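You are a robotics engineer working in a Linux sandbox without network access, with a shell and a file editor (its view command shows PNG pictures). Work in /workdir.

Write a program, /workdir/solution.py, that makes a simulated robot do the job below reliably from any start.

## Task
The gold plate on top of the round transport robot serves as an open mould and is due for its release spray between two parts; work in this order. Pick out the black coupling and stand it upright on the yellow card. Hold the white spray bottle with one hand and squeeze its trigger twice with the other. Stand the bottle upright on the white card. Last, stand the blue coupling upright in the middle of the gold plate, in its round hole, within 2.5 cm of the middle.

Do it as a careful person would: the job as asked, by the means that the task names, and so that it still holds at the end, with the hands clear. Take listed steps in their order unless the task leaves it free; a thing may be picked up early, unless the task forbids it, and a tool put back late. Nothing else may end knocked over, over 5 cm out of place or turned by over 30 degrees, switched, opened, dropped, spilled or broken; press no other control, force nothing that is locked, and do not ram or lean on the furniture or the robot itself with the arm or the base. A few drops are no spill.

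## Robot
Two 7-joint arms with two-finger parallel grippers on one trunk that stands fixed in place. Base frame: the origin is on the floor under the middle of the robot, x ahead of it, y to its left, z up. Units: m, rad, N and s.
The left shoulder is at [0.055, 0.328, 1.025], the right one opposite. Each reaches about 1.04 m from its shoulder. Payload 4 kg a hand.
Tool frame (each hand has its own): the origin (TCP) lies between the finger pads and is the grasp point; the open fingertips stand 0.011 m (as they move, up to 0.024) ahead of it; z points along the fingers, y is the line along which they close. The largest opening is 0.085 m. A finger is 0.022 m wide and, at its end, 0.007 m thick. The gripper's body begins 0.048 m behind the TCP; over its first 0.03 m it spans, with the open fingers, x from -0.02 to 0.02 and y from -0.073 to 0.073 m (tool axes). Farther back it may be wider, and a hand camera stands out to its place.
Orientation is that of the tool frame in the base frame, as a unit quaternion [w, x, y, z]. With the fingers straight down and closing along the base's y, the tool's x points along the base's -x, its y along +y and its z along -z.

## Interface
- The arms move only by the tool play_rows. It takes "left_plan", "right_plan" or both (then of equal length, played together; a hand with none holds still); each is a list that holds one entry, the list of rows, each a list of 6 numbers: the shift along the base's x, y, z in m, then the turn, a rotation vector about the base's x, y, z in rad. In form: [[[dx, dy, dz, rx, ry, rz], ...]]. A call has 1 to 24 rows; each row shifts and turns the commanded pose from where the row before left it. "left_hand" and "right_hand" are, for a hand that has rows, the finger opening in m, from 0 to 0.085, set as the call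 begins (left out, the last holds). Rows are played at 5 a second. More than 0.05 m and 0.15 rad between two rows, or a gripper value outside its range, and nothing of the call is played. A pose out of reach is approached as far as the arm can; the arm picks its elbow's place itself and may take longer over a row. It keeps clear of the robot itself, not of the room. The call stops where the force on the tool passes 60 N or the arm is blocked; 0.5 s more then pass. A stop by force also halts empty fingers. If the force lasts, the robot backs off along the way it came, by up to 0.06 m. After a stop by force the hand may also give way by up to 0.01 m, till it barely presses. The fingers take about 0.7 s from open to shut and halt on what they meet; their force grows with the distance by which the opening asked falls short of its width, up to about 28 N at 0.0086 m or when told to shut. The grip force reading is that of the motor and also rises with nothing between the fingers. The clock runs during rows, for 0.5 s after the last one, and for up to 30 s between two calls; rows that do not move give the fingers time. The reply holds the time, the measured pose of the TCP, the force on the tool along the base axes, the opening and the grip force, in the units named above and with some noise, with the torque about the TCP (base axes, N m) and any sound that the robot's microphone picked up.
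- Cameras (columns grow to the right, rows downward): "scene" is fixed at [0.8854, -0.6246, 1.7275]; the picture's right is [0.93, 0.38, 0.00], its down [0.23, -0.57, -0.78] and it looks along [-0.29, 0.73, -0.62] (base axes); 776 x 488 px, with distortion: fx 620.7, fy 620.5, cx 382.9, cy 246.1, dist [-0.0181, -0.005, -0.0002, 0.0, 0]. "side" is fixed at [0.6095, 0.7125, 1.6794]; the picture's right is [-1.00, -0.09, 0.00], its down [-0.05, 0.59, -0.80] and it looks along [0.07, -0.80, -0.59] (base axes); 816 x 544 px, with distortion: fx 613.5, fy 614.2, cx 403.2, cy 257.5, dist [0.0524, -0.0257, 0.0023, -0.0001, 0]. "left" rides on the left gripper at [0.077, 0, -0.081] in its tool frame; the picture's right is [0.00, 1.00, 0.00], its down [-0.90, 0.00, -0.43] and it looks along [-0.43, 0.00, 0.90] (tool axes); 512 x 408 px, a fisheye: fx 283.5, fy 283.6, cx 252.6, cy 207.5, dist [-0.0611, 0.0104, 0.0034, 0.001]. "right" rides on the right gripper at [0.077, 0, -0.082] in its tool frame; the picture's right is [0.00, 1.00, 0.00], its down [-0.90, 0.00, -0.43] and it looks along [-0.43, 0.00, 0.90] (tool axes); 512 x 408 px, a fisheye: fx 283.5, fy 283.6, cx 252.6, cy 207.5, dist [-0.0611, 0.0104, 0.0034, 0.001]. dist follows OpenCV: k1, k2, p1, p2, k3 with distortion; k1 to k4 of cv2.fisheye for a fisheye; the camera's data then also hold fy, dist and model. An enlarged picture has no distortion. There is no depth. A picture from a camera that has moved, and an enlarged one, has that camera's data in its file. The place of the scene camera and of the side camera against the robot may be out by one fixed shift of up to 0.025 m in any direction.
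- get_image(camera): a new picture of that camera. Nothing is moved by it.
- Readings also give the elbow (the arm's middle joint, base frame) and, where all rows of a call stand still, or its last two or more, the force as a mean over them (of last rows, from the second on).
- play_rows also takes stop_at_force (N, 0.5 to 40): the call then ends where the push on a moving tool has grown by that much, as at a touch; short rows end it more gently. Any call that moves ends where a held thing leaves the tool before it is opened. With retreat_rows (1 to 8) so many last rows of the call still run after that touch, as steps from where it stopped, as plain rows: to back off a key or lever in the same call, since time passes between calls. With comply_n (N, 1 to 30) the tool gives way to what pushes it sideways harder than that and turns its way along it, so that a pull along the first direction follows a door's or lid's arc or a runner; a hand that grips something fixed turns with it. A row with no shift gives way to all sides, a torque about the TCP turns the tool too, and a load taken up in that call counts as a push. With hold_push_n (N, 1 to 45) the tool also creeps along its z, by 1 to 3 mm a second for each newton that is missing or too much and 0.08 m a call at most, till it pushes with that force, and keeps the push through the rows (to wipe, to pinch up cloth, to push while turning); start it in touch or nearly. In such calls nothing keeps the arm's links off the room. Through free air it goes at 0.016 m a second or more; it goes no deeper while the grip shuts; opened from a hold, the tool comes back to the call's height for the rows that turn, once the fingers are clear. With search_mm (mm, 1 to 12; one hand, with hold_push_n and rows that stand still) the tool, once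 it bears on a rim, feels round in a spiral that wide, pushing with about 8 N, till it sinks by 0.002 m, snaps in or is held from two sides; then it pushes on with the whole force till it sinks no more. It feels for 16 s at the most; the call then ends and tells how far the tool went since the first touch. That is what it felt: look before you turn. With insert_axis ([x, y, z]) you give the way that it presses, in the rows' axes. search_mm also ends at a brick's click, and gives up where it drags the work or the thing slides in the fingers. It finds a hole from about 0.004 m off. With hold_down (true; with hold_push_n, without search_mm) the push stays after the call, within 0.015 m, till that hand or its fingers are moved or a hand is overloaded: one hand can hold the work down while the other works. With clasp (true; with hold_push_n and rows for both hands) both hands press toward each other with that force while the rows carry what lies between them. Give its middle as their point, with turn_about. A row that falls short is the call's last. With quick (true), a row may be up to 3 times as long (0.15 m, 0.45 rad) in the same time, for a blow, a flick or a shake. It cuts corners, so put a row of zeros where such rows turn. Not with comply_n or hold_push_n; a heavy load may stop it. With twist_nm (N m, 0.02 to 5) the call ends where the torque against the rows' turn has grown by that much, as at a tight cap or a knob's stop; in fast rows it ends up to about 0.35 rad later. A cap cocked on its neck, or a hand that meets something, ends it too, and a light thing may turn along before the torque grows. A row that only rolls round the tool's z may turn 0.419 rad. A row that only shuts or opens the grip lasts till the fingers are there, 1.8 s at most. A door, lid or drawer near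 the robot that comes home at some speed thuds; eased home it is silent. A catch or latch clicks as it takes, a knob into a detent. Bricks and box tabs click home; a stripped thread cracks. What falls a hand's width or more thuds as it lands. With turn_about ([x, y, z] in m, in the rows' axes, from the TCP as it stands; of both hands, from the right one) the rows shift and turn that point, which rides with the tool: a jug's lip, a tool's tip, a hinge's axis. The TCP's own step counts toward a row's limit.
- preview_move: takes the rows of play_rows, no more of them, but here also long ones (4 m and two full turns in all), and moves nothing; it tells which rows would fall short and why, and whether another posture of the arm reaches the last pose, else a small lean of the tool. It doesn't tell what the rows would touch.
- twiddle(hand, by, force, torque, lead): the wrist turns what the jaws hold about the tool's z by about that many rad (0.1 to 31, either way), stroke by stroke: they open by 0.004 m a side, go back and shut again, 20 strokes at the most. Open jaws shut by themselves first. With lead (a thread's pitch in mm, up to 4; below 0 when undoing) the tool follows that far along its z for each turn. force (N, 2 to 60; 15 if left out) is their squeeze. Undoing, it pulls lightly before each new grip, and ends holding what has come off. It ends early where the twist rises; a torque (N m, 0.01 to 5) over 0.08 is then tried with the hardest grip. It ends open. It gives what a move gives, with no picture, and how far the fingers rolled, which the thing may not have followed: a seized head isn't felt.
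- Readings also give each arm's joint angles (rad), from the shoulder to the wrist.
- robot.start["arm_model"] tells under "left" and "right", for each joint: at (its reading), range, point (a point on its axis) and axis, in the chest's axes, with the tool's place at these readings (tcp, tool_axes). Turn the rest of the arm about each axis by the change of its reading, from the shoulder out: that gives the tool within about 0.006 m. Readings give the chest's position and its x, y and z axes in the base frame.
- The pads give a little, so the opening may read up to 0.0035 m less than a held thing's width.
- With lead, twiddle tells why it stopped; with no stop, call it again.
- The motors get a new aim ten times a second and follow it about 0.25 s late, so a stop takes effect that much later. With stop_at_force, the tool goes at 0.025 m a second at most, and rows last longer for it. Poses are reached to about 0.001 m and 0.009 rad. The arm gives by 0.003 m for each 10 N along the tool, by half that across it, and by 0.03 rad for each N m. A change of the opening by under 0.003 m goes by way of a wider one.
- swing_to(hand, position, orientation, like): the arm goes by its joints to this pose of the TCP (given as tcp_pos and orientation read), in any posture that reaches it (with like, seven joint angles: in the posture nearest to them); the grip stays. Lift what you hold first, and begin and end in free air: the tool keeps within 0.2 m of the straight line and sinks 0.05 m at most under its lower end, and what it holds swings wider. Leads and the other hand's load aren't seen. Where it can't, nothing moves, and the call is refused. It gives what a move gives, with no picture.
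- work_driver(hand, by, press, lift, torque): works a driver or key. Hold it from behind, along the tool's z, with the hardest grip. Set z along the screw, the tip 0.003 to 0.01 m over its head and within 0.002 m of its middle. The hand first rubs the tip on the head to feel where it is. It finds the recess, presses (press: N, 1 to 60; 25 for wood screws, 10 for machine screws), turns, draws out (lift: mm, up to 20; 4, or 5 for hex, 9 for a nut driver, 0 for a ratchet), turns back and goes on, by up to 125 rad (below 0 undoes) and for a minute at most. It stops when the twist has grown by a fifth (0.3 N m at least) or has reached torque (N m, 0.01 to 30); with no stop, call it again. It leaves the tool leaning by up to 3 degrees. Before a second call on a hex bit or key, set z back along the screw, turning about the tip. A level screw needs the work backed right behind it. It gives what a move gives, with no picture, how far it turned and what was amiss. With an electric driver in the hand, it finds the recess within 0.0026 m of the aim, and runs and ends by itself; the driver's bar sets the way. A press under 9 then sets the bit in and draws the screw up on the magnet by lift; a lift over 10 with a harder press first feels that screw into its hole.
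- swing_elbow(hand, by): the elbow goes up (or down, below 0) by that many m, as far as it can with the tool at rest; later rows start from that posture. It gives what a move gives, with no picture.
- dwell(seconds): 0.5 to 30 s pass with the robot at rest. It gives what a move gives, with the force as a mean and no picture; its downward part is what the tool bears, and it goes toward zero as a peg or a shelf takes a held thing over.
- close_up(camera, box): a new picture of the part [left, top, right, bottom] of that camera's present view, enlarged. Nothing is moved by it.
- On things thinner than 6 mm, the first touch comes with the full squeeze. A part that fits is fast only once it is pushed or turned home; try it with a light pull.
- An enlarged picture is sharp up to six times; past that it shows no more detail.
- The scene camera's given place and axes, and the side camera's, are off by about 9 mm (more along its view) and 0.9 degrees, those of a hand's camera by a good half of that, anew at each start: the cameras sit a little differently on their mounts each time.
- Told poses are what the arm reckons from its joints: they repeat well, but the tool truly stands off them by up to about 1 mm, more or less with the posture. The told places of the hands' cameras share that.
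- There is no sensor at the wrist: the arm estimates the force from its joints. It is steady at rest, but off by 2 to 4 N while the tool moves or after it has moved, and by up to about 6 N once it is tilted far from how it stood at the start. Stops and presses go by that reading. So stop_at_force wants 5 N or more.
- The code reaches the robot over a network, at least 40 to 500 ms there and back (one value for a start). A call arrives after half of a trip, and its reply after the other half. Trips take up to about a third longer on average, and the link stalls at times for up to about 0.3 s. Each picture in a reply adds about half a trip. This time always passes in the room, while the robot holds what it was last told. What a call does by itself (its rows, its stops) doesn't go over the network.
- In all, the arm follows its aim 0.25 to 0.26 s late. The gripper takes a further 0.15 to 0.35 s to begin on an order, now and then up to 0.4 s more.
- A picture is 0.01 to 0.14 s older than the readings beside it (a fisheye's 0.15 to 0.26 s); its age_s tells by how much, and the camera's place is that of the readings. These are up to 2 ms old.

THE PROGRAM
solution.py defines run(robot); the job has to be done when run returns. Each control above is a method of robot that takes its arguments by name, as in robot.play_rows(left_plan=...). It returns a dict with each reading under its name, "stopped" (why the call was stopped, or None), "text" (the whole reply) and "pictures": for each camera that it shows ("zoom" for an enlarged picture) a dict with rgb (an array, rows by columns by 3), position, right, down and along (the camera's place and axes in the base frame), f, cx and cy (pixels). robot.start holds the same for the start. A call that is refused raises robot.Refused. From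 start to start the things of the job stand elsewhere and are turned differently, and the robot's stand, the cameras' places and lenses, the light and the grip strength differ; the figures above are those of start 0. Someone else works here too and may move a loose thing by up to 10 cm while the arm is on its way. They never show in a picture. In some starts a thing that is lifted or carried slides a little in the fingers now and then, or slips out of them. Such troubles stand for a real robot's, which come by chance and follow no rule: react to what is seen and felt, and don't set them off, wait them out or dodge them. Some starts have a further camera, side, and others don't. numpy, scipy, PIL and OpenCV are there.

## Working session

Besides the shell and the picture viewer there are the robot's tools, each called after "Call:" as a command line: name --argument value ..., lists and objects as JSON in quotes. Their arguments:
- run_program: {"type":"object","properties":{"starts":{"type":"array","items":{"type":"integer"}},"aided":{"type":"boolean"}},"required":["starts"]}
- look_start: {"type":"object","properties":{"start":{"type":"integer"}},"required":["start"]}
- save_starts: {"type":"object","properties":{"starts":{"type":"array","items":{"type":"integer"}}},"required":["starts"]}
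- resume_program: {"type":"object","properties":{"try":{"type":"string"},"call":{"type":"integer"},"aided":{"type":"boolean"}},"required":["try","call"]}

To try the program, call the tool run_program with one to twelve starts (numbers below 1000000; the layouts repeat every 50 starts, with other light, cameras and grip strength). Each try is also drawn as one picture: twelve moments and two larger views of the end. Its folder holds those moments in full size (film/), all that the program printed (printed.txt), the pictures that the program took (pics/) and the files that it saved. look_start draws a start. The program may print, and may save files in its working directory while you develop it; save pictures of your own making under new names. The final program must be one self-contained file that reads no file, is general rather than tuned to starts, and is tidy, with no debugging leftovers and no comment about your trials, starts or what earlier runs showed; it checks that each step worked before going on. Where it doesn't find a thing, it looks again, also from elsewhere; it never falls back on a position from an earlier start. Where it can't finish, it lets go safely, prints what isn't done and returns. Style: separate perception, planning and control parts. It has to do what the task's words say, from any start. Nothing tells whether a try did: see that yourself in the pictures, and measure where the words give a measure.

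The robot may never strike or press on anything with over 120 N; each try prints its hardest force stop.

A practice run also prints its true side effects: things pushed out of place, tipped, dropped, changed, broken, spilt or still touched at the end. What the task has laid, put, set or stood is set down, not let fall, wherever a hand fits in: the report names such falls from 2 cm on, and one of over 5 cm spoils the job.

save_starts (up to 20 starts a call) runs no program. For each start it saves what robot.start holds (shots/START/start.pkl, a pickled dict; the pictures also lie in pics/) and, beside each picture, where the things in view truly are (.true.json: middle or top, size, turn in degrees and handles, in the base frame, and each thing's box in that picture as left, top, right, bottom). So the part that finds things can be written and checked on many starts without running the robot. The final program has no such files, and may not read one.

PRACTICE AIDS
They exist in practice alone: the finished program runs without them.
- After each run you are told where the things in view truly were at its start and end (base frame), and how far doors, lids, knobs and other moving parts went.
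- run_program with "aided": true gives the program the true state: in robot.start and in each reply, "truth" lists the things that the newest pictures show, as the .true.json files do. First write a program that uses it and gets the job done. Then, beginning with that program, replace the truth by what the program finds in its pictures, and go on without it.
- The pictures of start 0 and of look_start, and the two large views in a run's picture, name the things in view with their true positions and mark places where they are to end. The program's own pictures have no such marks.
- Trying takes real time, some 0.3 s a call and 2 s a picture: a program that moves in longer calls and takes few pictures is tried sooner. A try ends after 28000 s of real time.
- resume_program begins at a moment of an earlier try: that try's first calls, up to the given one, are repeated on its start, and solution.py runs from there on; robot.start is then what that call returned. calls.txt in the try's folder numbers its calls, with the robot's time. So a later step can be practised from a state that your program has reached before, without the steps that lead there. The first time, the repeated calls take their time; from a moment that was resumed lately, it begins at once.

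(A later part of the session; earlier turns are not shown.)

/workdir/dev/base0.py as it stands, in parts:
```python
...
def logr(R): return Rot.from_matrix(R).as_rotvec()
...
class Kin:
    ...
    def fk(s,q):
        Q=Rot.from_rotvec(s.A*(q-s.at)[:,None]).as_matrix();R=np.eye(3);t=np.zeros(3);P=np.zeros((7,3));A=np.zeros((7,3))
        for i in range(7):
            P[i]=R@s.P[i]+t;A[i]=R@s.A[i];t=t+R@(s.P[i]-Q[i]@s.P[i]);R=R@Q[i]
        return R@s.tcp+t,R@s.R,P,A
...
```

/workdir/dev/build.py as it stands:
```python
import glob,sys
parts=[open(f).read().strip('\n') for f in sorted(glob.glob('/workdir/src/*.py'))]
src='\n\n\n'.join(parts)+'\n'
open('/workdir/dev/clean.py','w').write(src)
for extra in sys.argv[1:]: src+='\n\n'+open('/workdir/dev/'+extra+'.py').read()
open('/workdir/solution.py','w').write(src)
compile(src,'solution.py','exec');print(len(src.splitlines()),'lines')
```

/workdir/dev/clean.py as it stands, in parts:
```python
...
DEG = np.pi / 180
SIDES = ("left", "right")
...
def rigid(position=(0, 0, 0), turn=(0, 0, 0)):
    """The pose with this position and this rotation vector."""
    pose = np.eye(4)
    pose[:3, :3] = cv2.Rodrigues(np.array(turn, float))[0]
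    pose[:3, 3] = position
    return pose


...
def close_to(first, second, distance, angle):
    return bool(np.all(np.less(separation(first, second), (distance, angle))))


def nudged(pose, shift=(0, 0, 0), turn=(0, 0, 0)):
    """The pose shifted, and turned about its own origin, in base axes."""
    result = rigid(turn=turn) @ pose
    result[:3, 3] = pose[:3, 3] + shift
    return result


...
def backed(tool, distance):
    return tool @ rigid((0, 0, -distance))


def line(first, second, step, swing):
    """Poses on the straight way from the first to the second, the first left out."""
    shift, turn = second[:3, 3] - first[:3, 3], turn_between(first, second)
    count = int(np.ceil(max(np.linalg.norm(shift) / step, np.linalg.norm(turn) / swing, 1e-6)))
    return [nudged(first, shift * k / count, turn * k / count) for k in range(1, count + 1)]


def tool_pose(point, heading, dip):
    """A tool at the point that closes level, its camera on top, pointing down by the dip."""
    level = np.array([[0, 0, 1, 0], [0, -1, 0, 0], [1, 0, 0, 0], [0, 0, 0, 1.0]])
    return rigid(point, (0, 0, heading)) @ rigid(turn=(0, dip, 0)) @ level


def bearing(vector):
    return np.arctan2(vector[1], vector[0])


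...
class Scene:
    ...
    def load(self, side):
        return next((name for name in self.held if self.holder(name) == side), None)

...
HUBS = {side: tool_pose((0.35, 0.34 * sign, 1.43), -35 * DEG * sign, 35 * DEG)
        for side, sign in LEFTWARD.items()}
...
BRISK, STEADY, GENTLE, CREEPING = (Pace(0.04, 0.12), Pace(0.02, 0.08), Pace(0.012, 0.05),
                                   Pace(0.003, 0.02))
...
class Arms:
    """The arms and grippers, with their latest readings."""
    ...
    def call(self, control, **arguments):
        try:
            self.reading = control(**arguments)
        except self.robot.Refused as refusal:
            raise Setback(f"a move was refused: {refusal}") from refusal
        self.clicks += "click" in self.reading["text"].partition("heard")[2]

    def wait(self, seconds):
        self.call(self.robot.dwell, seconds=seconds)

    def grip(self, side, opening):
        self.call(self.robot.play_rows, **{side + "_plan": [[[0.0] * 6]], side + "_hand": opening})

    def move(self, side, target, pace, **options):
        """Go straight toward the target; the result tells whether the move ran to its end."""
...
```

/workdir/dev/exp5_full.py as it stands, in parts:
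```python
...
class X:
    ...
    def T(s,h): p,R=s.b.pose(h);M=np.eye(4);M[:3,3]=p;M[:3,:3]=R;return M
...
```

```bash
cd /workdir && for s in 0 5; do echo == $s; grep -v "^      " runs/015_start$s/log.txt | cut -c1-200 | head -n 75; done
```

```text
== 0
[  12.6] hub left [0.35 0.34 1.43] gap0.0851 f0.1 F[2.0, 1.6, 0.5] q[-0.1 -0.3  0.5  1.2 -0.8  1.7  1. ] stop:None
[  25.2] hub right [ 0.35 -0.34  1.43] gap0.0851 f0.1 F[0.8, -2.5, -0.4] q[-0.2 -0.3  0.5  1.2 -0.8  1.7  0.9] stop:None
[  26.4] calibrate left True
[  26.4] calibrate right True
[  26.4] look#0 pics[3, 4] 3.1s missing[]
[  26.4] pick black coupling right [0.763 0.097 1.099] h50 dip35 x0.8 grip[ 0.  0. 51.] c3.8 | park - 0.3s
[  35.0] grip right 0.043 [ 0.35 -0.34  1.43] gap0.0431 f0.0 F[2.0, -1.8, -0.7] q[-0.2 -0.3  0.5  1.2 -0.8  1.7  0.9] stop:None
[  35.0] route right [[0.72, 0.05, 1.14]] 0.0s
[  39.9]   at right [0.72  0.045 1.144] gap0.0431 f0.1 F[1.4, -2.7, -0.4] q[ 0.3  0.6 -0.2  1.2 -0.6  0.6  0.9] stop:None
[  41.1] look#1 pics[5, 6, 7] 1.9s missing[]
[  41.1] examine black coupling [0.764 0.096 1.048] axis[0. 0. 1.] 1.1s
[  41.1] pick black coupling right [0.764 0.096 1.099] h50 dip35 x0.8 grip[ 0.  0. 51.] c4.0 | park - 0.4s
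[  41.1] route right [[0.72, 0.05, 1.14]] 0.0s
[  47.4]   at right [0.722 0.046 1.144] gap0.0431 f0.0 F[1.4, -2.4, -0.5] q[ 0.3  0.6 -0.2  1.2 -0.6  0.6  0.9] stop:None
[  51.4]   at right [0.764 0.096 1.1  ] gap0.0431 f0.1 F[1.3, -2.1, 0.1] q[ 0.3  0.7 -0.1  1.  -0.6  0.6  0.8] stop:None
[  53.4] grip right 0.0 [0.764 0.096 1.099] gap0.0293 f27.9 F[2.2, -2.9, -0.2] q[ 0.3  0.7 -0.1  1.  -0.6  0.6  0.8] stop:None
[  54.9]   at right [0.764 0.096 1.144] gap0.0293 f28.2 F[2.7, -3.4, -1.6] q[ 0.4  0.7 -0.1  0.9 -0.5  0.7  0.8] stop:None
[  54.9] route right [[0.62, 0.12, 1.2], [0.48, 0.15, 1.12]] 0.1s
[  57.6]   at right [0.623 0.122 1.199] gap0.0293 f27.9 F[2.9, -2.4, -1.9] q[ 0.6  0.4 -0.   1.3 -0.5  0.6  0.6] stop:None
[  60.2]   at right [0.48  0.149 1.118] gap0.0293 f28.1 F[3.0, -1.9, -0.9] q[ 0.8  0.2 -0.   1.8 -0.4  0.2  0.5] stop:None
[  61.4] look#3 pics[8, 9, 10] 1.9s missing[]
[  61.4] route right [[0.48, 0.15, 1.12]] 0.1s
[  65.5]   at right [0.481 0.149 1.117] gap0.0293 f27.9 F[1.9, -1.4, -2.3] q[ 0.8  0.2 -0.1  1.8 -0.5  0.2  0.5] stop:None
[  68.5] lower 0.5 [0.481 0.15  1.093] gap0.0293 f27.9 F[1.8, -2.5, -0.6] q[ 0.7  0.3 -0.1  1.8 -0.5  0.1  0.5] stop:stopped in row 11 (right hand): the force on the tool changed by as much as was ask
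[  69.8] grip right 0.043 [0.481 0.15  1.093] gap0.0431 f0.1 F[2.1, -2.2, -1.3] q[ 0.8  0.3 -0.1  1.8 -0.5  0.1  0.5] stop:None
[  71.9]   at right [0.44  0.098 1.139] gap0.0431 f0.0 F[1.3, -1.1, -1.2] q[ 0.8  0.1 -0.   1.9 -0.4  0.2  0.4] stop:None
[  71.9] route right [[0.35, -0.34, 1.43]] 0.1s
[  76.4]   at right [ 0.352 -0.339  1.43 ] gap0.0431 f0.1 F[1.1, -2.2, -1.1] q[ 0.7 -0.5  0.6  1.2 -0.2  1.5  0.5] stop:None
[  80.1] hub right [ 0.35 -0.34  1.43] gap0.0431 f0.0 F[2.5, -0.6, -1.2] q[-0.1 -0.3  0.5  1.2 -0.8  1.7  0.9] stop:None
[  81.3] look#4 pics[11, 12, 13, 14] 1.0s missing[]
[  81.3] examine black coupling [0.482 0.149 1.04 ] axis[0. 0. 1.] 1.0s
[  81.3] pick spray bottle left [9.560e-01 1.000e-03 1.229e+00] h-39 dip-0 x1.0 grip[ -1.  -4. 189.] c2.5 | park left [ 0.931 -0.046  1.229] h-15 dip-0 x1.0 grip[ -1.  -4. 189.] c4.8 0.2s
[  86.6] grip left 0.043 [0.35 0.34 1.43] gap0.0429 f0.0 F[1.7, 2.2, 1.8] q[-0.1 -0.3  0.5  1.2 -0.8  1.7  0.9] stop:None
[  86.6] route left [[0.89, 0.05, 1.23]] 0.1s
[  91.9]   at left [0.894 0.051 1.228] gap0.0429 f0.1 F[2.0, 1.0, 1.4] q[ 0.2  0.8  0.   1.1 -2.1  0.6  2.1] stop:None
[  93.1] look#6 pics[15, 16, 17] 0.7s missing[]
[  93.1] pick spray bottle left [9.550e-01 1.000e-03 1.229e+00] h-37 dip-0 x1.0 grip[ -1.  -4. 189.] c1.9 | park left [ 0.876 -0.046  1.229] h-15 dip-0 x1.0 grip[ -1.  -4. 189.] c5.1 0.4s
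[  93.1] route left [[0.89, 0.05, 1.23]] 0.0s
[  96.5]   at left [0.89  0.049 1.229] gap0.0429 f0.1 F[2.3, 1.3, 1.9] q[ 0.2  0.8  0.   1.1 -2.1  0.6  2.2] stop:None
[ 100.4]   at left [0.955 0.    1.229] gap0.0429 f0.0 F[1.1, 1.4, 2.5] q[ 0.2  1.   0.1  0.7 -1.8  0.5  1.8] stop:None
[ 103.0] grip left 0.0 [9.550e-01 1.000e-03 1.229e+00] gap0.0308 f27.8 F[3.0, 2.8, 3.0] q[ 0.2  1.   0.1  0.7 -1.8  0.5  1.8] stop:None
[ 106.0] !! SETBACK in go the left arm was stopped: stopped in row 3 (left hand): the arm was blocked; the commanded pose is now the measured one
[ 106.0] hub right [ 0.35 -0.34  1.43] gap0.0431 f0.0 F[1.5, -1.7, -0.4] q[-0.1 -0.3  0.5  1.2 -0.8  1.7  0.9] stop:stopped in row 3 (left hand): the arm was blocked; the commanded pose is now the mea
[ 107.2] look#7 pics[18] 0.2s missing[]
[ 107.2] route left [[0.88, -0.1, 1.25]] 0.0s
[ 111.4] !! SETBACK in go the left arm fell short
[ 111.4] hub right [ 0.35 -0.34  1.43] gap0.0431 f0.1 F[1.6, -1.8, -0.3] q[-0.1 -0.3  0.5  1.2 -0.8  1.7  0.9] stop:None
[ 112.6] look#8 pics[19] 0.2s missing[]
[ 112.6] route left [[0.77, -0.16, 1.26]] 0.0s
[ 117.7]   at left [ 0.768 -0.157  1.258] gap0.0297 f28.1 F[2.8, 1.3, -5.6] q[ 1.2  0.8  1.   1.1 -2.6 -0.1  1.9] stop:None
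[ 118.9] look#9 pics[20, 21, 22] 0.8s missing[]
[ 118.9] route left [[0.77, -0.16, 1.26]] 0.0s
[ 122.7]   at left [ 0.766 -0.154  1.264] gap0.0297 f27.8 F[2.2, 0.2, -5.7] q[ 1.2  0.8  1.   1.1 -2.6 -0.   2. ] stop:None
[ 125.7] lower 0.0 [ 0.765 -0.156  1.239] gap0.0297 f27.8 F[3.2, 2.0, -3.1] q[ 1.2  0.8  1.1  1.2 -2.6  0.   1.9] stop:stopped in row 11 (left hand): the force on the tool changed by as much as was as
[ 127.0] grip left 0.043 [ 0.765 -0.155  1.239] gap0.0429 f0.0 F[1.1, 0.8, 0.7] q[ 1.2  0.8  1.1  1.2 -2.6  0.   1.9] stop:None
[ 129.8]   at left [ 0.69  -0.131  1.245] gap0.0429 f0.3 F[0.4, 1.3, 4.2] q[ 1.5  0.8  1.3  1.5 -2.6  0.2  1.9] stop:None
[ 129.8] route left [[0.35, 0.34, 1.43]] 0.1s
[ 135.7]   at left [0.35  0.34  1.428] gap0.0429 f0.1 F[2.4, 0.7, 0.9] q[ 1.7 -0.8  0.2  1.2 -2.3 -1.8  2.8] stop:None
[ 146.7] hub left [0.35 0.34 1.43] gap0.0429 f0.1 F[3.9, 0.9, 1.5] q[-0.1 -0.3  0.5  1.2 -0.8  1.7  0.9] stop:None
[ 147.9] look#10 pics[23, 24, 25, 26] 2.1s missing['spray bottle']
[ 147.9] route left [[0.45, 0.08, 1.38]] 0.0s
[ 154.1]   at left [0.45 0.08 1.38] gap0.0429 f0.1 F[2.0, 0.7, 2.7] q[-0.9 -0.3 -1.1  1.2 -0.1  1.2 -0.2] stop:None
[ 155.2] look#11 pics[27, 28] 0.8s missing['spray bottle']
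[ 155.2] route left [[0.35, 0.34, 1.43]] 0.0s
[ 159.3]   at left [0.349 0.339 1.43 ] gap0.0429 f0.0 F[2.1, 0.1, 0.2] q[-0.1 -0.3  0.5  1.2 -0.8  1.7  0.9] stop:None
[ 159.3] hub left [0.349 0.339 1.43 ] gap0.0429 f0.0 F[2.1, 0.1, 0.2] q[-0.1 -0.3  0.5  1.2 -0.8  1.7  0.9] stop:None
[ 159.3] route right [[0.45, -0.08, 1.38]] 0.0s
[ 162.1]   at right [ 0.451 -0.08   1.38 ] gap0.0431 f0.0 F[2.5, -0.7, 0.9] q[-0.9 -0.3 -1.1  1.2 -0.1  1.2 -0.2] stop:None
[ 163.3] look#12 pics[29, 30] 0.8s missing['spray bottle']
[ 163.3] route right [[0.35, -0.34, 1.43]] 0.0s
[ 167.6]   at right [ 0.35 -0.34  1.43] gap0.0431 f0.0 F[1.8, -1.0, -1.1] q[-0.1 -0.3  0.5  1.2 -0.8  1.7  0.9] stop:None
[ 167.6] hub right [ 0.35 -0.34  1.43] gap0.0431 f0.0 F[1.8, -1.0, -1.1] q[-0.1 -0.3  0.5  1.2 -0.8  1.7  0.9] stop:None
[ 167.6] route left [[0.58, 0.28, 1.36]] 0.0s
[ 169.9]   at left [0.58 0.28 1.36] gap0.0429 f0.1 F[1.7, 1.5, 0.1] q[-0.1  0.4  0.5  0.8 -1.2  1.8  1.2] stop:None
[ 171.1] look#13 pics[31, 32] 0.8s missing['spray bottle']
== 5
[   7.8] hub left [0.35 0.34 1.43] gap0.0851 f0.1 F[-0.4, -0.9, -2.2] q[-0.1 -0.3  0.5  1.2 -0.8  1.7  0.9] stop:None
[  15.1] hub right [ 0.35 -0.34  1.43] gap0.0851 f0.0 F[1.6, 0.7, -2.0] q[-0.1 -0.3  0.5  1.2 -0.8  1.7  0.9] stop:None
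[  16.1] calibrate left True
[  16.1] calibrate right True
[  16.1] look#0 pics[3, 4] 2.8s missing[]
[  16.1] pick black coupling left [0.725 0.066 1.099] h0 dip50 x0.6 grip[ 0.  0. 51.] c4.0 | park - 0.5s
[  23.5] grip left 0.043 [0.35 0.34 1.43] gap0.0429 f0.2 F[-1.0, 0.3, -1.8] q[-0.1 -0.3  0.5  1.2 -0.8  1.7  0.9] stop:None
[  23.5] route left [[0.67, 0.07, 1.16]] 0.0s
[  27.2]   at left [0.673 0.065 1.159] gap0.0429 f0.1 F[-1.8, -1.7, -3.5] q[ 0.3  0.5 -0.5  1.2  0.7  1.1 -0.9] stop:None
[  28.3] look#1 pics[5, 6, 7] 0.8s missing[]
[  28.3] examine black coupling [0.724 0.065 1.048] axis[0. 0. 1.] 0.7s
[  28.3] pick black coupling left [0.724 0.065 1.099] h0 dip50 x0.6 grip[ 0.  0. 51.] c4.0 | park - 0.5s
[  28.3] route left [[0.67, 0.06, 1.16]] 0.0s
[  31.5]   at left [0.673 0.065 1.16 ] gap0.0429 f0.0 F[-1.7, 0.0, -2.7] q[ 0.3  0.5 -0.5  1.1  0.7  1.1 -0.9] stop:None
[  35.2]   at left [0.724 0.065 1.099] gap0.0429 f0.0 F[-0.8, -0.3, -2.5] q[ 0.3  0.6 -0.4  1.1  0.8  0.9 -0.9] stop:None
[  36.5] grip left 0.0 [0.723 0.065 1.098] gap0.0288 f20.9 F[-2.1, 0.3, -2.8] q[ 0.3  0.6 -0.4  1.1  0.8  0.9 -0.9] stop:None
[  37.9]   at left [0.723 0.065 1.144] gap0.0288 f20.5 F[0.0, 0.4, -5.5] q[ 0.3  0.6 -0.5  1.   0.7  1.1 -0.8] stop:None
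[  37.9] route left [[0.72, 0.06, 1.21], [0.48, 0.01, 1.12]] 0.1s
[  39.4]   at left [0.723 0.064 1.213] gap0.0288 f21.0 F[-0.3, 1.0, -5.9] q[ 0.3  0.6 -0.5  0.8  0.7  1.3 -0.7] stop:None
[  42.7]   at left [0.476 0.007 1.117] gap0.0288 f20.8 F[-0.8, -0.6, -3.1] q[ 0.5  0.2 -0.5  1.7  0.8  1.  -1.3] stop:None
[  43.8] look#3 pics[8, 9, 10] 0.6s missing[]
[  43.8] route left [[0.48, 0.01, 1.12]] 0.0s
[  45.5]   at left [0.477 0.007 1.117] gap0.0288 f21.4 F[0.0, -0.6, -4.7] q[ 0.5  0.2 -0.5  1.7  0.8  1.  -1.3] stop:None
[  49.6] lower 3.1 [0.477 0.008 1.095] gap0.0288 f20.8 F[0.1, -1.0, -3.2] q[ 0.5  0.2 -0.5  1.7  0.9  1.  -1.4] stop:stopped in row 4 (left hand): the force on the tool changed by as much as was asked
[  50.8] grip left 0.043 [0.477 0.007 1.095] gap0.0436 f0.0 F[-1.9, 1.1, -2.8] q[ 0.5  0.2 -0.5  1.7  0.9  1.  -1.3] stop:None
[  52.7]   at left [0.426 0.011 1.157] gap0.0436 f0.1 F[0.3, -0.8, -1.9] q[ 0.5  0.1 -0.6  1.6  0.7  1.1 -1.3] stop:None
[  52.7] route left [[0.35, 0.34, 1.43]] 0.0s
[  55.6]   at left [0.349 0.34  1.43 ] gap0.0431 f0.1 F[-0.4, -2.0, -3.0] q[ 1.  -0.6  0.6  1.2  0.1  1.5  0.3] stop:None
[  59.2] hub left [0.35 0.34 1.43] gap0.0431 f0.1 F[-1.8, -2.9, -2.9] q[-0.1 -0.3  0.5  1.2 -0.8  1.7  0.9] stop:None
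[  60.2] look#4 pics[11, 12, 13, 14] 0.7s missing[]
[  60.2] examine black coupling [0.478 0.008 1.04 ] axis[0. 0. 1.] 0.7s
[  60.2] pick spray bottle right [ 0.823 -0.199  1.229] h39 dip-0 x1.0 grip[ -0.   4. 189.] c0.5 | park right [ 0.817 -0.183  1.229] h-30 dip-0 x1.0 grip[ -0.   4. 189.] c3.4 0.1s
[  64.1] grip right 0.043 [ 0.35 -0.34  1.43] gap0.0431 f0.1 F[1.3, -0.1, -0.4] q[-0.1 -0.3  0.5  1.2 -0.8  1.7  0.9] stop:None
[  64.1] route right [[0.76, -0.25, 1.23]] 0.0s
[  67.1]   at right [ 0.76 -0.25  1.23] gap0.0431 f0.1 F[1.3, -1.1, -1.5] q[-0.   0.5  0.4  1.6 -2.   1.2  2.2] stop:None
[  68.2] look#6 pics[15, 16, 17] 0.9s missing[]
[  68.2] pick spray bottle right [ 0.823 -0.198  1.229] h55 dip-0 x1.0 grip[ -1.   4. 189.] c0.5 | park right [ 0.817 -0.183  1.229] h-30 dip-0 x1.0 grip[ -1.   4. 189.] c4.2 0.2s
[  68.2] route right [[0.78, -0.26, 1.23]] 0.1s
[  70.9]   at right [ 0.777 -0.264  1.23 ] gap0.0431 f0.0 F[0.4, -1.3, -1.3] q[-0.2  0.7  0.3  1.2 -1.8  1.5  1.9] stop:None
[  74.8]   at right [ 0.824 -0.198  1.228] gap0.0431 f0.1 F[0.0, -2.3, -0.4] q[-0.1  0.8  0.3  1.1 -1.9  1.3  1.9] stop:None
[  76.6] grip right 0.0 [ 0.824 -0.198  1.229] gap0.0308 f20.7 F[0.6, -0.7, -0.5] q[-0.1  0.8  0.3  1.1 -1.9  1.3  1.9] stop:None
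[  78.5]   at right [ 0.824 -0.198  1.253] gap0.0308 f21.1 F[1.0, -1.7, -9.4] q[-0.1  0.8  0.3  1.  -1.8  1.3  1.8] stop:None
[  78.5] route right [[0.82, -0.18, 1.25]] 0.1s
[  83.0]   at right [ 0.816 -0.183  1.256] gap0.0323 f21.2 F[-0.6, -4.2, -2.9] q[ 1.1  1.1  1.5  1.2 -2.8 -0.5  1.8] stop:None
[  84.1] look#7 pics[18, 19, 20] 0.9s missing[]
[  84.1] route right [[0.82, -0.18, 1.28]] 0.0s
[  87.5]   at right [ 0.82  -0.183  1.28 ] gap0.0319 f21.0 F[1.1, -1.3, -9.6] q[ 0.9  1.1  1.2  0.6 -2.8 -1.1  2. ] stop:None
[  90.2] lower 2.1 [ 0.82  -0.183  1.259] gap0.0319 f21.2 F[0.5, -1.3, -5.1] q[ 0.9  1.   1.1  0.7 -2.6 -1.1  1.9] stop:stopped in row 11 (right hand): the force on the tool changed by as much as was 
[  92.1] grip right 0.043 [ 0.821 -0.184  1.259] gap0.0425 f0.0 F[-1.2, -1.4, -3.1] q[ 0.9  1.   1.1  0.7 -2.6 -1.1  1.9] stop:None
[  94.8]   at right [ 0.764 -0.128  1.263] gap0.0416 f0.0 F[1.0, -0.6, -11.1] q[ 1.   1.   1.1  0.8 -2.6 -1.2  1.8] stop:None
[  94.8] route right [[0.35, -0.34, 1.43]] 0.0s
[  99.2]   at right [ 0.351 -0.341  1.429] gap0.0416 f0.0 F[2.8, 0.8, -9.6] q[ 1.8 -0.8  0.1  1.2 -2.2 -1.9  2.8] stop:None
[ 111.8] hub right [ 0.35 -0.34  1.43] gap0.0429 f0.0 F[1.2, 0.1, -0.3] q[-0.1 -0.3  0.5  1.2 -0.8  1.7  1. ] stop:None
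[ 112.9] look#8 pics[21, 22, 23, 24] 2.3s missing['spray bottle']
[ 112.9] route left [[0.45, 0.08, 1.38]] 0.0s
[ 118.2]   at left [0.45 0.08 1.38] gap0.0431 f0.1 F[-2.1, 0.7, -3.6] q[-0.9 -0.3 -1.1  1.2 -0.1  1.2 -0.2] stop:None
[ 119.2] look#9 pics[25, 26] 1.0s missing['spray bottle']
[ 119.2] route left [[0.35, 0.34, 1.43]] 0.0s
[ 122.8]   at left [0.35  0.34  1.431] gap0.0431 f0.1 F[1.2, -1.8, -2.5] q[-0.1 -0.3  0.5  1.2 -0.8  1.7  0.9] stop:None
[ 122.8] hub left [0.35  0.34  1.431] gap0.0431 f0.1 F[1.2, -1.8, -2.5] q[-0.1 -0.3  0.5  1.2 -0.8  1.7  0.9] stop:None
[ 122.8] route right [[0.45, -0.08, 1.38]] 0.0s
[ 125.3]   at right [ 0.45  -0.079  1.38 ] gap0.0429 f0.0 F[1.5, -1.6, -0.1] q[-0.9 -0.3 -1.1  1.2 -0.1  1.2 -0.2] stop:None
[ 126.3] look#10 pics[27, 28] 0.9s missing['spray bottle']
[ 126.3] route right [[0.35, -0.34, 1.43]] 0.0s
[ 129.8]   at right [ 0.349 -0.34   1.43 ] gap0.0429 f0.1 F[1.0, 0.4, -1.7] q[-0.1 -0.3  0.5  1.2 -0.7  1.7  0.9] stop:None
[ 129.8] hub right [ 0.349 -0.34   1.43 ] gap0.0429 f0.1 F[1.0, 0.4, -1.7] q[-0.1 -0.3  0.5  1.2 -0.7  1.7  0.9] stop:None
[ 129.8] route left [[0.58, 0.28, 1.36]] 0.0s
[ 131.8]   at left [0.579 0.28  1.36 ] gap0.0431 f0.1 F[0.6, -0.9, -0.2] q[-0.1  0.4  0.5  0.8 -1.2  1.8  1.2] stop:None
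[ 132.9] look#11 pics[29, 30] 0.7s missing['spray bottle']
[ 132.9] route left [[0.35, 0.34, 1.43]] 0.0s
[ 136.6]   at left [0.351 0.34  1.43 ] gap0.0431 f0.0 F[-3.0, -1.1, -1.9] q[-0.1 -0.3  0.5  1.2 -0.7  1.7  0.9] stop:None
[ 136.6] hub left [0.351 0.34  1.43 ] gap0.0431 f0.0 F[-3.0, -1.1, -1.9] q[-0.1 -0.3  0.5  1.2 -0.7  1.7  0.9] stop:None
[ 136.6] route right [[0.58, -0.28, 1.36]] 0.0s
[ 138.6]   at right [ 0.579 -0.28   1.36 ] gap0.0429 f0.0 F[1.4, -1.0, -1.1] q[-0.1  0.4  0.6  0.8 -1.2  1.8  1.2] stop:None
[ 139.6] look#12 pics[31, 32] 1.2s missing['spray bottle']
```

```bash
cd /workdir && python3 -c "
import pickle,numpy as np
np.set_printoptions(precision=4,suppress=True,linewidth=200)
s=pickle.load(open('shots/0/start.pkl','rb'))
for h in ('left','right'):
    m=s['arm_model'][h]
    print(h)
    for k,v in m.items(): print(' ',k,v)
print([k for k in s])
"; cat runs/015_start5/calls.txt | cut -c1-200 | head -n 70
```

```text
left
  at [-1.89246, -0.33842, -1.3741, 1.56748, -0.33214, 1.63852, -2.63492]
  range [[-3.05433, 3.05433], [-2.19911, 2.19911], [-3.05433, 3.05433], [0.03491, 2.53073], [-3.05433, 3.05433], [-2.04204, 2.04204], [-3.05433, 3.05433]]
  point [[0.06, 0.33, -0.1284], [0.0549, 0.3283, 0.0], [0.0709, 0.26, 0.1984], [0.0961, 0.1886, 0.3948], [0.281, 0.2842, 0.4069], [0.3735, 0.3353, 0.4141], [0.3736, 0.3353, 0.2467]]
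  axis [[0.0, 0.0, -1.0], [-0.9487, -0.3162, 0.0], [0.105, -0.315, 0.9433], [-0.4779, 0.8158, 0.3256], [0.8724, 0.4839, 0.0681], [-0.4851, 0.8745, 0.0003], [0.0003, 0.0005, -1.0]]
  slides [False, False, False, False, False, False, False]
  tcp [0.3736, 0.3353, 0.1046]
  tool_axes [[-1.0, 0.0002, -0.0003], [0.0002, 1.0, 0.0005], [0.0003, 0.0005, -1.0]]
right
  at [-1.88216, -0.31311, -1.39609, 1.56835, -0.30857, 1.62717, -2.66599]
  range [[-3.05433, 3.05433], [-2.19911, 2.19911], [-3.05433, 3.05433], [0.03491, 2.53073], [-3.05433, 3.05433], [-2.04204, 2.04204], [-3.05433, 3.05433]]
  point [[0.06, -0.33, -0.1284], [0.0549, -0.3284, 0.0], [0.0687, -0.2647, 0.2001], [0.0914, -0.1977, 0.3984], [0.2792, -0.2878, 0.4081], [0.3732, -0.3362, 0.414], [0.3732, -0.3361, 0.2465]]
  axis [[0.0, 0.0, 1.0], [0.9519, -0.3064, 0.0], [-0.0944, -0.2933, -0.9514], [0.4524, 0.8386, -0.3034], [-0.887, 0.4583, -0.0559], [0.4591, 0.8884, -0.0003], [0.0005, 0.0, 1.0]]
  slides [False, False, False, False, False, False, False]
  tcp [0.3731, -0.3361, 0.1045]
  tool_axes [[-1.0, 0.0013, 0.0005], [0.0013, 1.0, 0.0], [-0.0005, 0.0, -1.0]]
['stopped', 'text', 'time', 'left_tcp_pos', 'left_orientation', 'left_force', 'left_ft_torque', 'left_finger_gap', 'left_gripper_force', 'left_joint angles', 'left_elbow', 'right_tcp_pos', 'right_orientation', 'right_force', 'right_ft_torque', 'right_finger_gap', 'right_gripper_force', 'right_joint angles', 'right_elbow', 'chest position', 'chest axes', 'pictures', 'arm_model']
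1 1.2 s play_rows
2 7.8 s swing_to
3 8.9 s play_rows
4 15.1 s swing_to
5 16.1 s dwell
6 16.2 s close_up
7 17.2 s close_up
8 18.6 s close_up
9 18.7 s close_up
10 23.5 s play_rows
11 23.6 s preview_move
12 27.2 s play_rows
13 28.3 s dwell
14 28.3 s close_up
15 28.4 s close_up
16 28.5 s close_up
17 30.7 s preview_move
18 31.5 s play_rows
19 35.2 s play_rows
20 36.5 s play_rows
21 37.9 s play_rows
22 38.0 s preview_move
23 39.4 s play_rows
24 42.7 s play_rows
25 43.8 s dwell
26 43.8 s close_up
27 43.9 s close_up
28 44.0 s close_up
29 44.8 s preview_move
30 45.5 s play_rows
31 48.3 s play_rows
32 49.6 s play_rows
33 50.8 s play_rows
34 52.7 s play_rows
35 52.8 s preview_move
36 55.6 s play_rows
37 59.2 s swing_to
38 60.2 s dwell
39 60.3 s close_up
40 60.4 s close_up
41 60.5 s close_up
42 60.5 s close_up
43 64.1 s play_rows
44 64.2 s preview_move
45 67.1 s play_rows
46 68.2 s dwell
47 68.2 s close_up
48 68.3 s close_up
49 68.4 s close_up
50 69.7 s preview_move
51 70.9 s play_rows
52 74.8 s play_rows
53 76.6 s play_rows
54 78.5 s play_rows
55 78.6 s preview_move
56 83.0 s play_rows
57 84.1 s dwell
58 84.1 s close_up
59 84.2 s close_up
60 84.3 s close_up
61 85.3 s preview_move
62 87.5 s play_rows
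63 90.2 s play_rows
64 92.1 s play_rows
65 94.0 s play_rows
66 94.8 s play_rows
67 94.8 s preview_move
68 99.2 s play_rows
69 111.8 s swing_to
70 112.9 s dwell
```

```bash
cd /workdir && cat dev/mont.py; ls runs/015_start5/pics | head -50; ls runs/015_start5/film; grep -A7 "look#7" runs/015_start5/log.txt
```

```text
import sys,cv2,numpy as np
def mont(ims,cols,w,out='/workdir/dev/a.png',labels=None):
    h=max(int(i.shape[0]*w/i.shape[1]) for i in ims); tiles=[]
    for k,i in enumerate(ims):
        t=np.zeros((h,w,3),np.uint8); r=cv2.resize(i,(w,int(i.shape[0]*w/i.shape[1])),interpolation=cv2.INTER_AREA if w<i.shape[1] else cv2.INTER_CUBIC); t[:r.shape[0]]=r
        if labels: cv2.putText(t,str(labels[k]),(4,16),0,.55,(0,0,255),2)
        tiles.append(t)
    while len(tiles)%cols: tiles.append(np.zeros((h,w,3),np.uint8))
    cv2.imwrite(out,np.vstack([np.hstack(tiles[i:i+cols]) for i in range(0,len(tiles),cols)]))
if __name__=='__main__':
    fs=sys.argv[3:]
    mont([cv2.imread(f) for f in fs],int(sys.argv[1]),int(sys.argv[2]),labels=[f.split('/')[-1][:-4] for f in fs])
000_left.json
000_left.png
000_right.json
000_right.png
000_scene.json
000_scene.png
000_side.json
000_side.png
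008_zoom.json
008_zoom.png
009_zoom.json
009_zoom.png
010_zoom.json
010_zoom.png
011_zoom.json
011_zoom.png
017_zoom.json
017_zoom.png
018_zoom.json
018_zoom.png
019_zoom.json
019_zoom.png
032_zoom.json
032_zoom.png
033_zoom.json
033_zoom.png
034_zoom.json
034_zoom.png
047_zoom.json
047_zoom.png
048_zoom.json
048_zoom.png
049_zoom.json
049_zoom.png
050_zoom.json
050_zoom.png
056_zoom.json
056_zoom.png
057_zoom.json
057_zoom.png
058_zoom.json
058_zoom.png
070_zoom.json
070_zoom.png
071_zoom.json
071_zoom.png
072_zoom.json
072_zoom.png
086_zoom.json
086_zoom.png
00_0s.png
01_15s.png
02_37s.png
03_48s.png
04_64s.png
05_83s.png
06_99s.png
07_125s.png
08_141s.png
09_157s.png
10_185s.png
11_202s.png
[  84.1] look#7 pics[18, 19, 20] 0.9s missing[]
      gold plate       [0.725 0.066 1.04 ] a0.84 seen64 e+1,+0,+2
      blue coupling    [0.744 0.292 1.04 ] a0.66 seen8 e+2,+1,+1 lean0/0
      yellow card      [0.477 0.007 1.04 ] a0.77 seen36 e+0,+0,-0
      white card       [ 0.612 -0.081  1.04 ] a0.60 seen36 e+2,+0,+1
      black coupling   [0.478 0.007 1.04 ] a0.80 seen8 e+0,-1,-2 lean0/0
      spray bottle   H [ 0.839 -0.174  1.041] a0.46 seen79 e-9,+1,+3 ax12 lean7/2 trig-0.0
[  84.1] route right [[0.82, -0.18, 1.28]] 0.0s
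```

View /workdir/runs/015_start5/film.png

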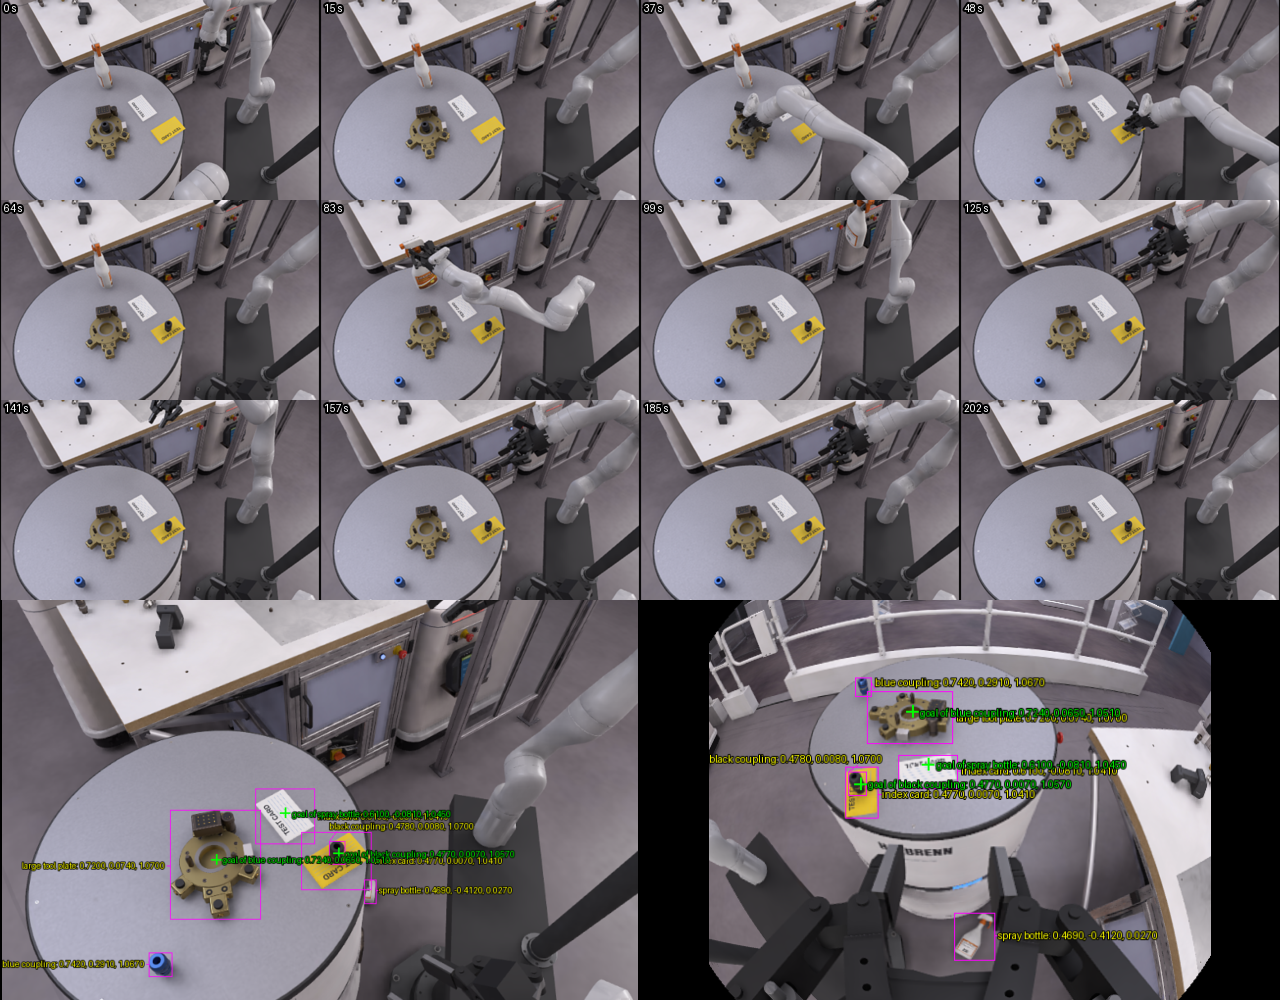

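```bash
cd /workdir && python3 dev/mont.py 3 500 runs/015_start5/pics/07[012]_zoom.png runs/015_start5/film/05_83s.png runs/015_start5/film/06_99s.png runs/015_start5/pics/058_zoom.png
```

```text
(no output)
```

View /workdir/dev/a.png

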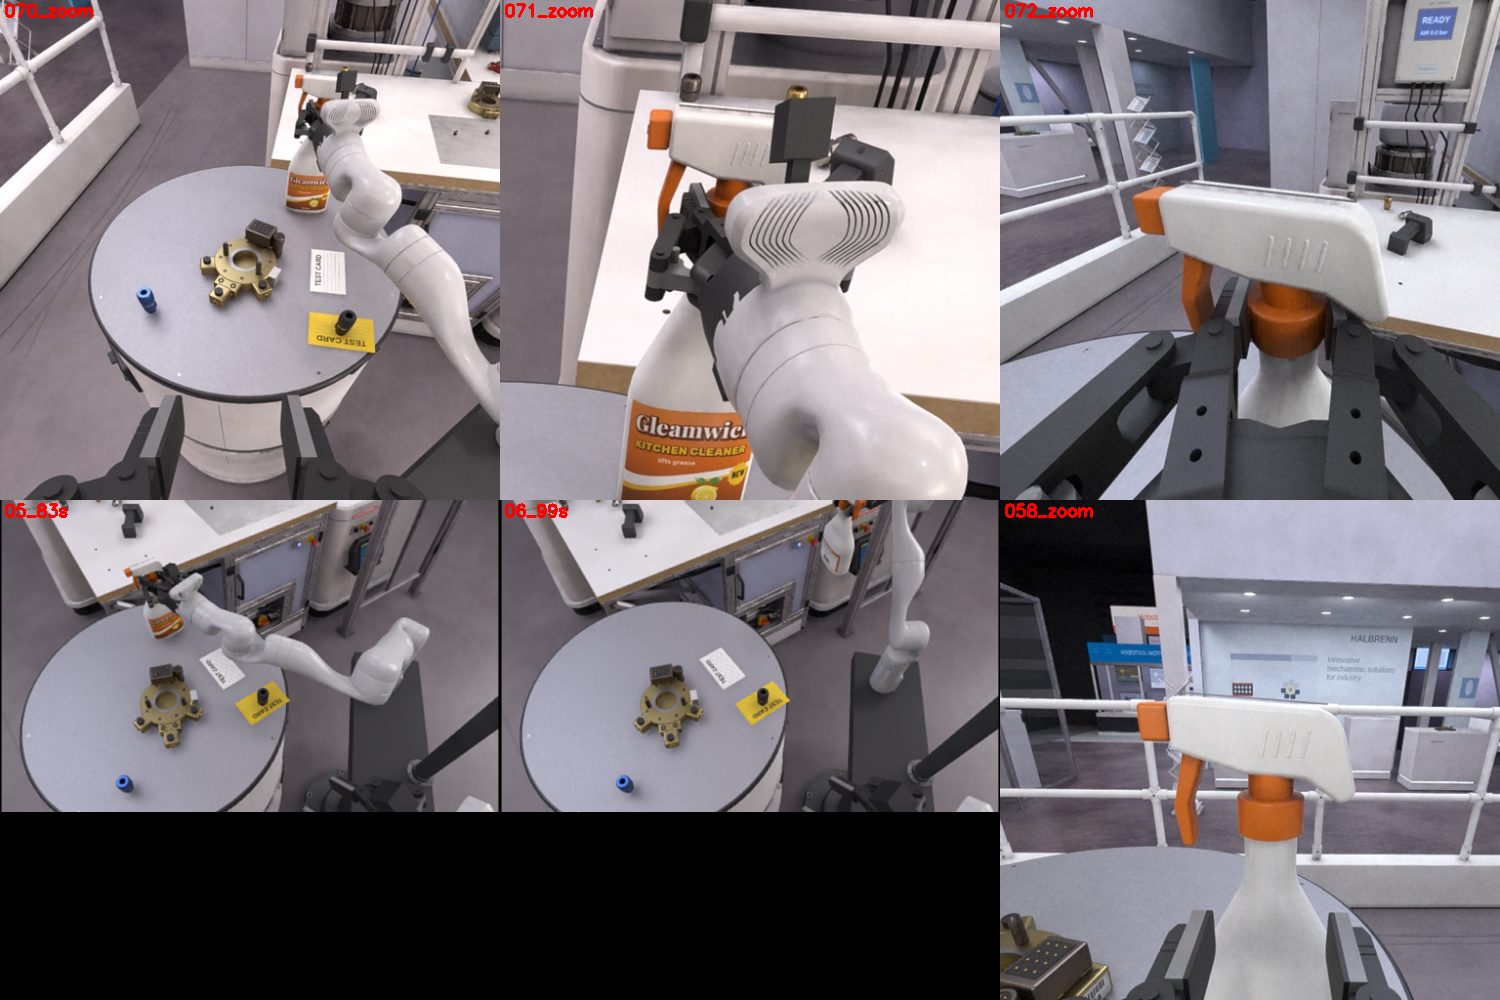

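```bash
cd /workdir && cat > dev/ik1.py <<'EOF'
import sys,pickle
exec(open('/workdir/dev/clean.py').read())
sys.path.insert(0,'/workdir/dev')
from base0 import Kin,logr
S=pickle.load(open('/workdir/shots/0/start.pkl','rb'))
K={h:Kin(S['arm_model'][h],np.array(S['chest position'])) for h in SIDES}
def tool(r,h):
    w,x,y,z=r[h+'_orientation'];return rigid(r[h+'_tcp_pos'],Rotation.from_quat([x,y,z,w]).as_rotvec())
def sim(h,q,way,W=np.ones(7),lam=1e-4,rot=.3,show=False):
    q=np.array(q);x,R,_,_=K[h].fk(q);cur=np.eye(4);cur[:3,:3]=R;cur[:3,3]=x
    for t in way:
        for p in line(cur,t,.005,.02):
            for _ in range(2):
                x,Q,P,A=K[h].fk(q);e=np.r_[p[:3,3]-x,rot*logr(p[:3,:3]@Q.T)]
                J=np.vstack([np.cross(A,x-P).T,rot*A.T])
                q=q+(J*W).T@np.linalg.solve((J*W)@J.T+lam*np.eye(6),e)
            if show: print(q.round(2),np.linalg.svd(J)[1][-1].round(3))
        cur=t
    return q
if __name__=='__main__':
  for s in (0,1,2,5):
    L=pickle.load(open(f'/workdir/runs/015_start{s}/looks.pkl','rb'))
    for i,l in enumerate(L):
        for h in SIDES:
            r=l['reading'];T=tool(r,h)
            if not close_to(T,HUBS[h],.02,.1) and l['kind']=='update':
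                q=sim(h,L[0]['reading'][h+'_joint angles'],[T])
                print(s,i,h,T[:3,3].round(2),'\n   real',np.array(r[h+'_joint angles']).round(2),'\n   sim ',q.round(2))
        if i>7: break
EOF
python3 dev/ik1.py
```

```text
0 1 right [0.72 0.05 1.14] 
   real [ 0.26  0.56 -0.16  1.21 -0.62  0.6   0.9 ] 
   sim  [ 0.26  0.56 -0.15  1.21 -0.62  0.6   0.9 ]
0 3 right [0.48 0.15 1.12] 
   real [ 0.77  0.25 -0.05  1.78 -0.45  0.17  0.51] 
   sim  [ 0.48  0.27 -0.41  1.77  0.23  0.16 -0.12]
0 6 left [0.89 0.05 1.23] 
   real [ 0.16  0.79  0.04  1.09 -2.05  0.62  2.11] 
   sim  [ 0.16  0.79  0.03  1.08 -2.05  0.62  2.11]
0 7 left [ 0.96 -0.    1.23] 
   real [ 0.25  1.    0.12  0.61 -1.69  0.46  1.6 ] 
   sim  [ 0.21  1.   -0.01  0.61 -1.59  0.42  1.6 ]
0 8 left [ 0.88 -0.1   1.24] 
   real [ 0.61  0.83  0.34  0.95 -2.5   0.21  2.24] 
   sim  [ 0.18  0.95 -0.82  0.92 -0.79 -0.31  1.38]
1 1 left [0.69 0.02 1.14] 
   real [ 0.24  0.55 -0.76  1.37  1.35  0.99 -1.41] 
   sim  [ 0.23  0.56 -0.77  1.37  1.36  0.99 -1.41]
1 3 left [0.54 0.19 1.12] 
   real [-0.69  0.09 -1.18  1.82  0.56  0.7  -0.74] 
   sim  [-0.5   0.06 -0.97  1.82  0.49  0.68 -0.69]
1 6 right [ 0.58 -0.17  1.23] 
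   real [-0.04  0.03 -0.18  2.3  -2.73  0.81  2.85] 
   sim  [ 0.02  0.03 -0.11  2.3  -2.72  0.81  2.85]
1 7 right [ 0.65 -0.14  1.25] 
   real [-0.07  0.21 -0.12  1.98 -2.29  0.81  2.5 ] 
   sim  [ 0.16  0.21  0.15  1.99 -2.27  0.86  2.44]
1 8 right [0.35 0.01 1.26] 
   real [-0.07  0.05 -0.2   2.08 -1.61  1.43  1.53] 
   sim  [ 0.23  0.05  0.12  2.09 -1.61  1.45  1.53]
2 1 left [0.72 0.07 1.16] 
   real [ 0.36  0.56 -0.31  0.99  0.61  1.06 -0.72] 
   sim  [ 0.33  0.56 -0.37  0.99  0.65  1.07 -0.74]
2 3 left [0.57 0.15 1.12] 
   real [ 0.16  0.14 -0.37  1.71  0.52  0.7  -0.72] 
   sim  [-0.18  0.2  -0.79  1.7   0.67  0.75 -0.84]
2 6 left [ 0.64 -0.17  1.23] 
   real [ 1.11  0.75  0.03  1.15  1.71  1.17 -1.94] 
   sim  [-1.61 -1.43 -1.08  1.13 -0.87  0.66 -0.66]
2 7 left [ 0.72 -0.17  1.25] 
   real [ 0.96  0.77  0.03  1.04  1.73  0.94 -1.86] 
   sim  [-1.76 -1.28 -1.29  1.02 -0.82  0.47 -0.58]
2 8 left [0.37 0.   1.27] 
   real [ 1.81 -0.39  1.41  2.19  1.55 -0.91 -1.51] 
   sim  [ 0.2   0.01  0.12  2.17 -1.71  1.39  1.58]
5 1 left [0.67 0.07 1.16] 
   real [ 0.3   0.48 -0.48  1.15  0.74  1.06 -0.87] 
   sim  [ 0.27  0.49 -0.54  1.15  0.77  1.08 -0.89]
5 3 left [0.48 0.01 1.12] 
   real [ 0.54  0.22 -0.51  1.66  0.81  1.   -1.3 ] 
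   sim  [-1.26 -0.62 -1.51  1.64 -0.49  0.86 -0.2 ]
5 6 right [ 0.76 -0.25  1.23] 
   real [-0.01  0.51  0.35  1.63 -2.03  1.16  2.16] 
   sim  [-0.01  0.51  0.35  1.63 -2.03  1.15  2.17]
5 7 right [ 0.82 -0.18  1.26] 
   real [ 1.11  1.06  1.48  1.19 -2.85 -0.45  1.81] 
   sim  [-2.11 -1.26 -1.29  1.13 -0.6   0.5  -0.73]
```

```bash
cd /workdir && cat > dev/ik2.py <<'EOF'
from ik1 import *
L=pickle.load(open(f'/workdir/runs/015_start0/looks.pkl','rb'))
for i in (6,7,8,9):
    r=L[i]['reading'];T=tool(r,'left');q=np.array(r['left_joint angles'])
    x,Q,P,A=K['left'].fk(q);J=np.vstack([np.cross(A,x-P).T,.3*A.T])
    print(T[:3,3],bearing(T[:3,2])/DEG,np.arcsin(T[2,2])/DEG,T[2,1]/DEG,q,np.linalg.svd(J)[1].round(3),r['left_force'],r['left_ft_torque'],r['left_elbow'],np.linalg.norm(P[5]-P[1]))
r=L[6]['reading']
q=sim('left',r['left_joint angles'],[tool_pose((.955,0,1.229),-37*DEG,0)])
q=sim('left',q,[tool_pose((.955,0,1.254),-37*DEG,0)],show=True)
EOF
cd dev && python3 ik2.py; cd ..; sed -n 40,62p runs/015_start0/calls.txt; cat runs/015_start0/printed.txt
```

```text
[0.8941 0.0508 1.2288] -38.664249663819206 -6.3611093629270335e-15 1.2722218725854067e-14 [ 0.161  0.787  0.04   1.087 -2.054  0.62   2.108] [1.203 1.077 0.454 0.217 0.182 0.06 ] [0.4, 1.7, 2.7] [0.42, 0.32, 0.14] [0.3549, 0.287, 1.322] 0.6318360294945369
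[ 0.9611 -0.0004  1.2294] -36.77426134478685 -1.5377880770365473 0.5110068123029684 [ 0.25   1.002  0.115  0.613 -1.691  0.459  1.6  ] [1.239 1.124 0.481 0.211 0.151 0.037] [-0.2, 1.7, 3.1] [0.34, 0.4, 0.18] [0.405, 0.2478, 1.251] 0.7018485367313634
[ 0.8796 -0.1023  1.2409] -28.770316367632688 -2.09265719492587 1.6228130457689829 [ 0.614  0.829  0.339  0.948 -2.503  0.211  2.241] [1.235 1.128 0.468 0.217 0.14  0.04 ] [1.9, 0.5, -6.5] [0.26, 0.21, 0.12] [0.3179, 0.155, 1.307] 0.6567939138327349
[ 0.7675 -0.157   1.2585] -14.36786851105712 -4.993326929505782 3.149520842962074 [ 1.218  0.838  1.014  1.096 -2.635 -0.117  1.892] [1.177 1.007 0.487 0.248 0.135 0.062] [2.6, 2.8, -4.9] [0.19, 0.5, -0.28] [0.1772, 0.0361, 1.3031] 0.6324865718280678
[ 0.25  0.98  0.1   0.67 -1.81  0.47  1.75] 0.039
[ 0.25  0.98  0.1   0.66 -1.79  0.47  1.72] 0.039
[ 0.25  0.98  0.11  0.65 -1.77  0.47  1.69] 0.039
[ 0.25  0.98  0.12  0.64 -1.75  0.47  1.66] 0.039
[ 0.25  0.98  0.13  0.63 -1.73  0.47  1.63] 0.038
[ 0.25  0.98  0.14  0.61 -1.72  0.47  1.61] 0.038
40 82.1 s close_up
41 82.4 s close_up
42 86.6 s play_rows
43 86.9 s preview_move
44 91.9 s play_rows
45 93.1 s dwell
46 93.3 s close_up
47 93.6 s close_up
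48 93.9 s close_up
49 95.5 s preview_move
50 96.5 s play_rows
51 100.4 s play_rows
52 103.0 s play_rows
53 104.2 s play_rows
54 106.0 s play_rows
55 107.2 s dwell
56 107.4 s close_up
57 108.4 s preview_move
58 110.5 s play_rows
59 111.4 s play_rows
60 112.6 s dwell
61 112.9 s close_up
62 114.2 s preview_move
Setback: the left arm was stopped: stopped in row 3 (left hand): the arm was blocked; the commanded pose is now the measured one.
Setback: the left arm fell short.
Setback: the spray bottle can't be found.
undone ['squeeze the trigger twice', 'stand the spray bottle on the white card', 'stand the blue coupling on the gold plate'] regrasps 0 clicks 0 pics 34 cpu24
```

```bash
cd /workdir && cat > dev/t_lift.py <<'EOF'
def run(robot):
    a=Arms(robot)
    def rep(tag):
        r=a.reading;T=a.tool('left');print(tag,r['time'],T[:3,3].round(4),'pitch%.1f'%(np.arcsin(T[2,2])/DEG),r['left_force'],r['left_ft_torque'],r['left_finger_gap'],r['left_joint angles'],r['stopped'])
    rep('start');T0=a.tool('left')
    for k in range(6):
        a.call(robot.play_rows,left_plan=[[[0,0,.005,0,0,0]]]);rep('up')
    print(a.reading['text'][:900])
    a.wait(2);rep('wait')
    a.move('left',T0,GENTLE);rep('back')
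    a.grip('left',.043);a.move('left',backed(T0,.05),GENTLE);rep('backed')
    T1=nudged(T0,(0,.1,0))
    a.move('left',nudged(backed(T0,.05),(0,.1,0)),GENTLE);a.move('left',nudged(T0,(.03,.1,0)),GENTLE);rep('aside')
    for k in range(3):
        a.call(robot.play_rows,left_plan=[[[0,0,.008,0,0,0]]]);rep('up empty')
EOF
python3 dev/build.py t_lift
```

```text
1655 lines
```

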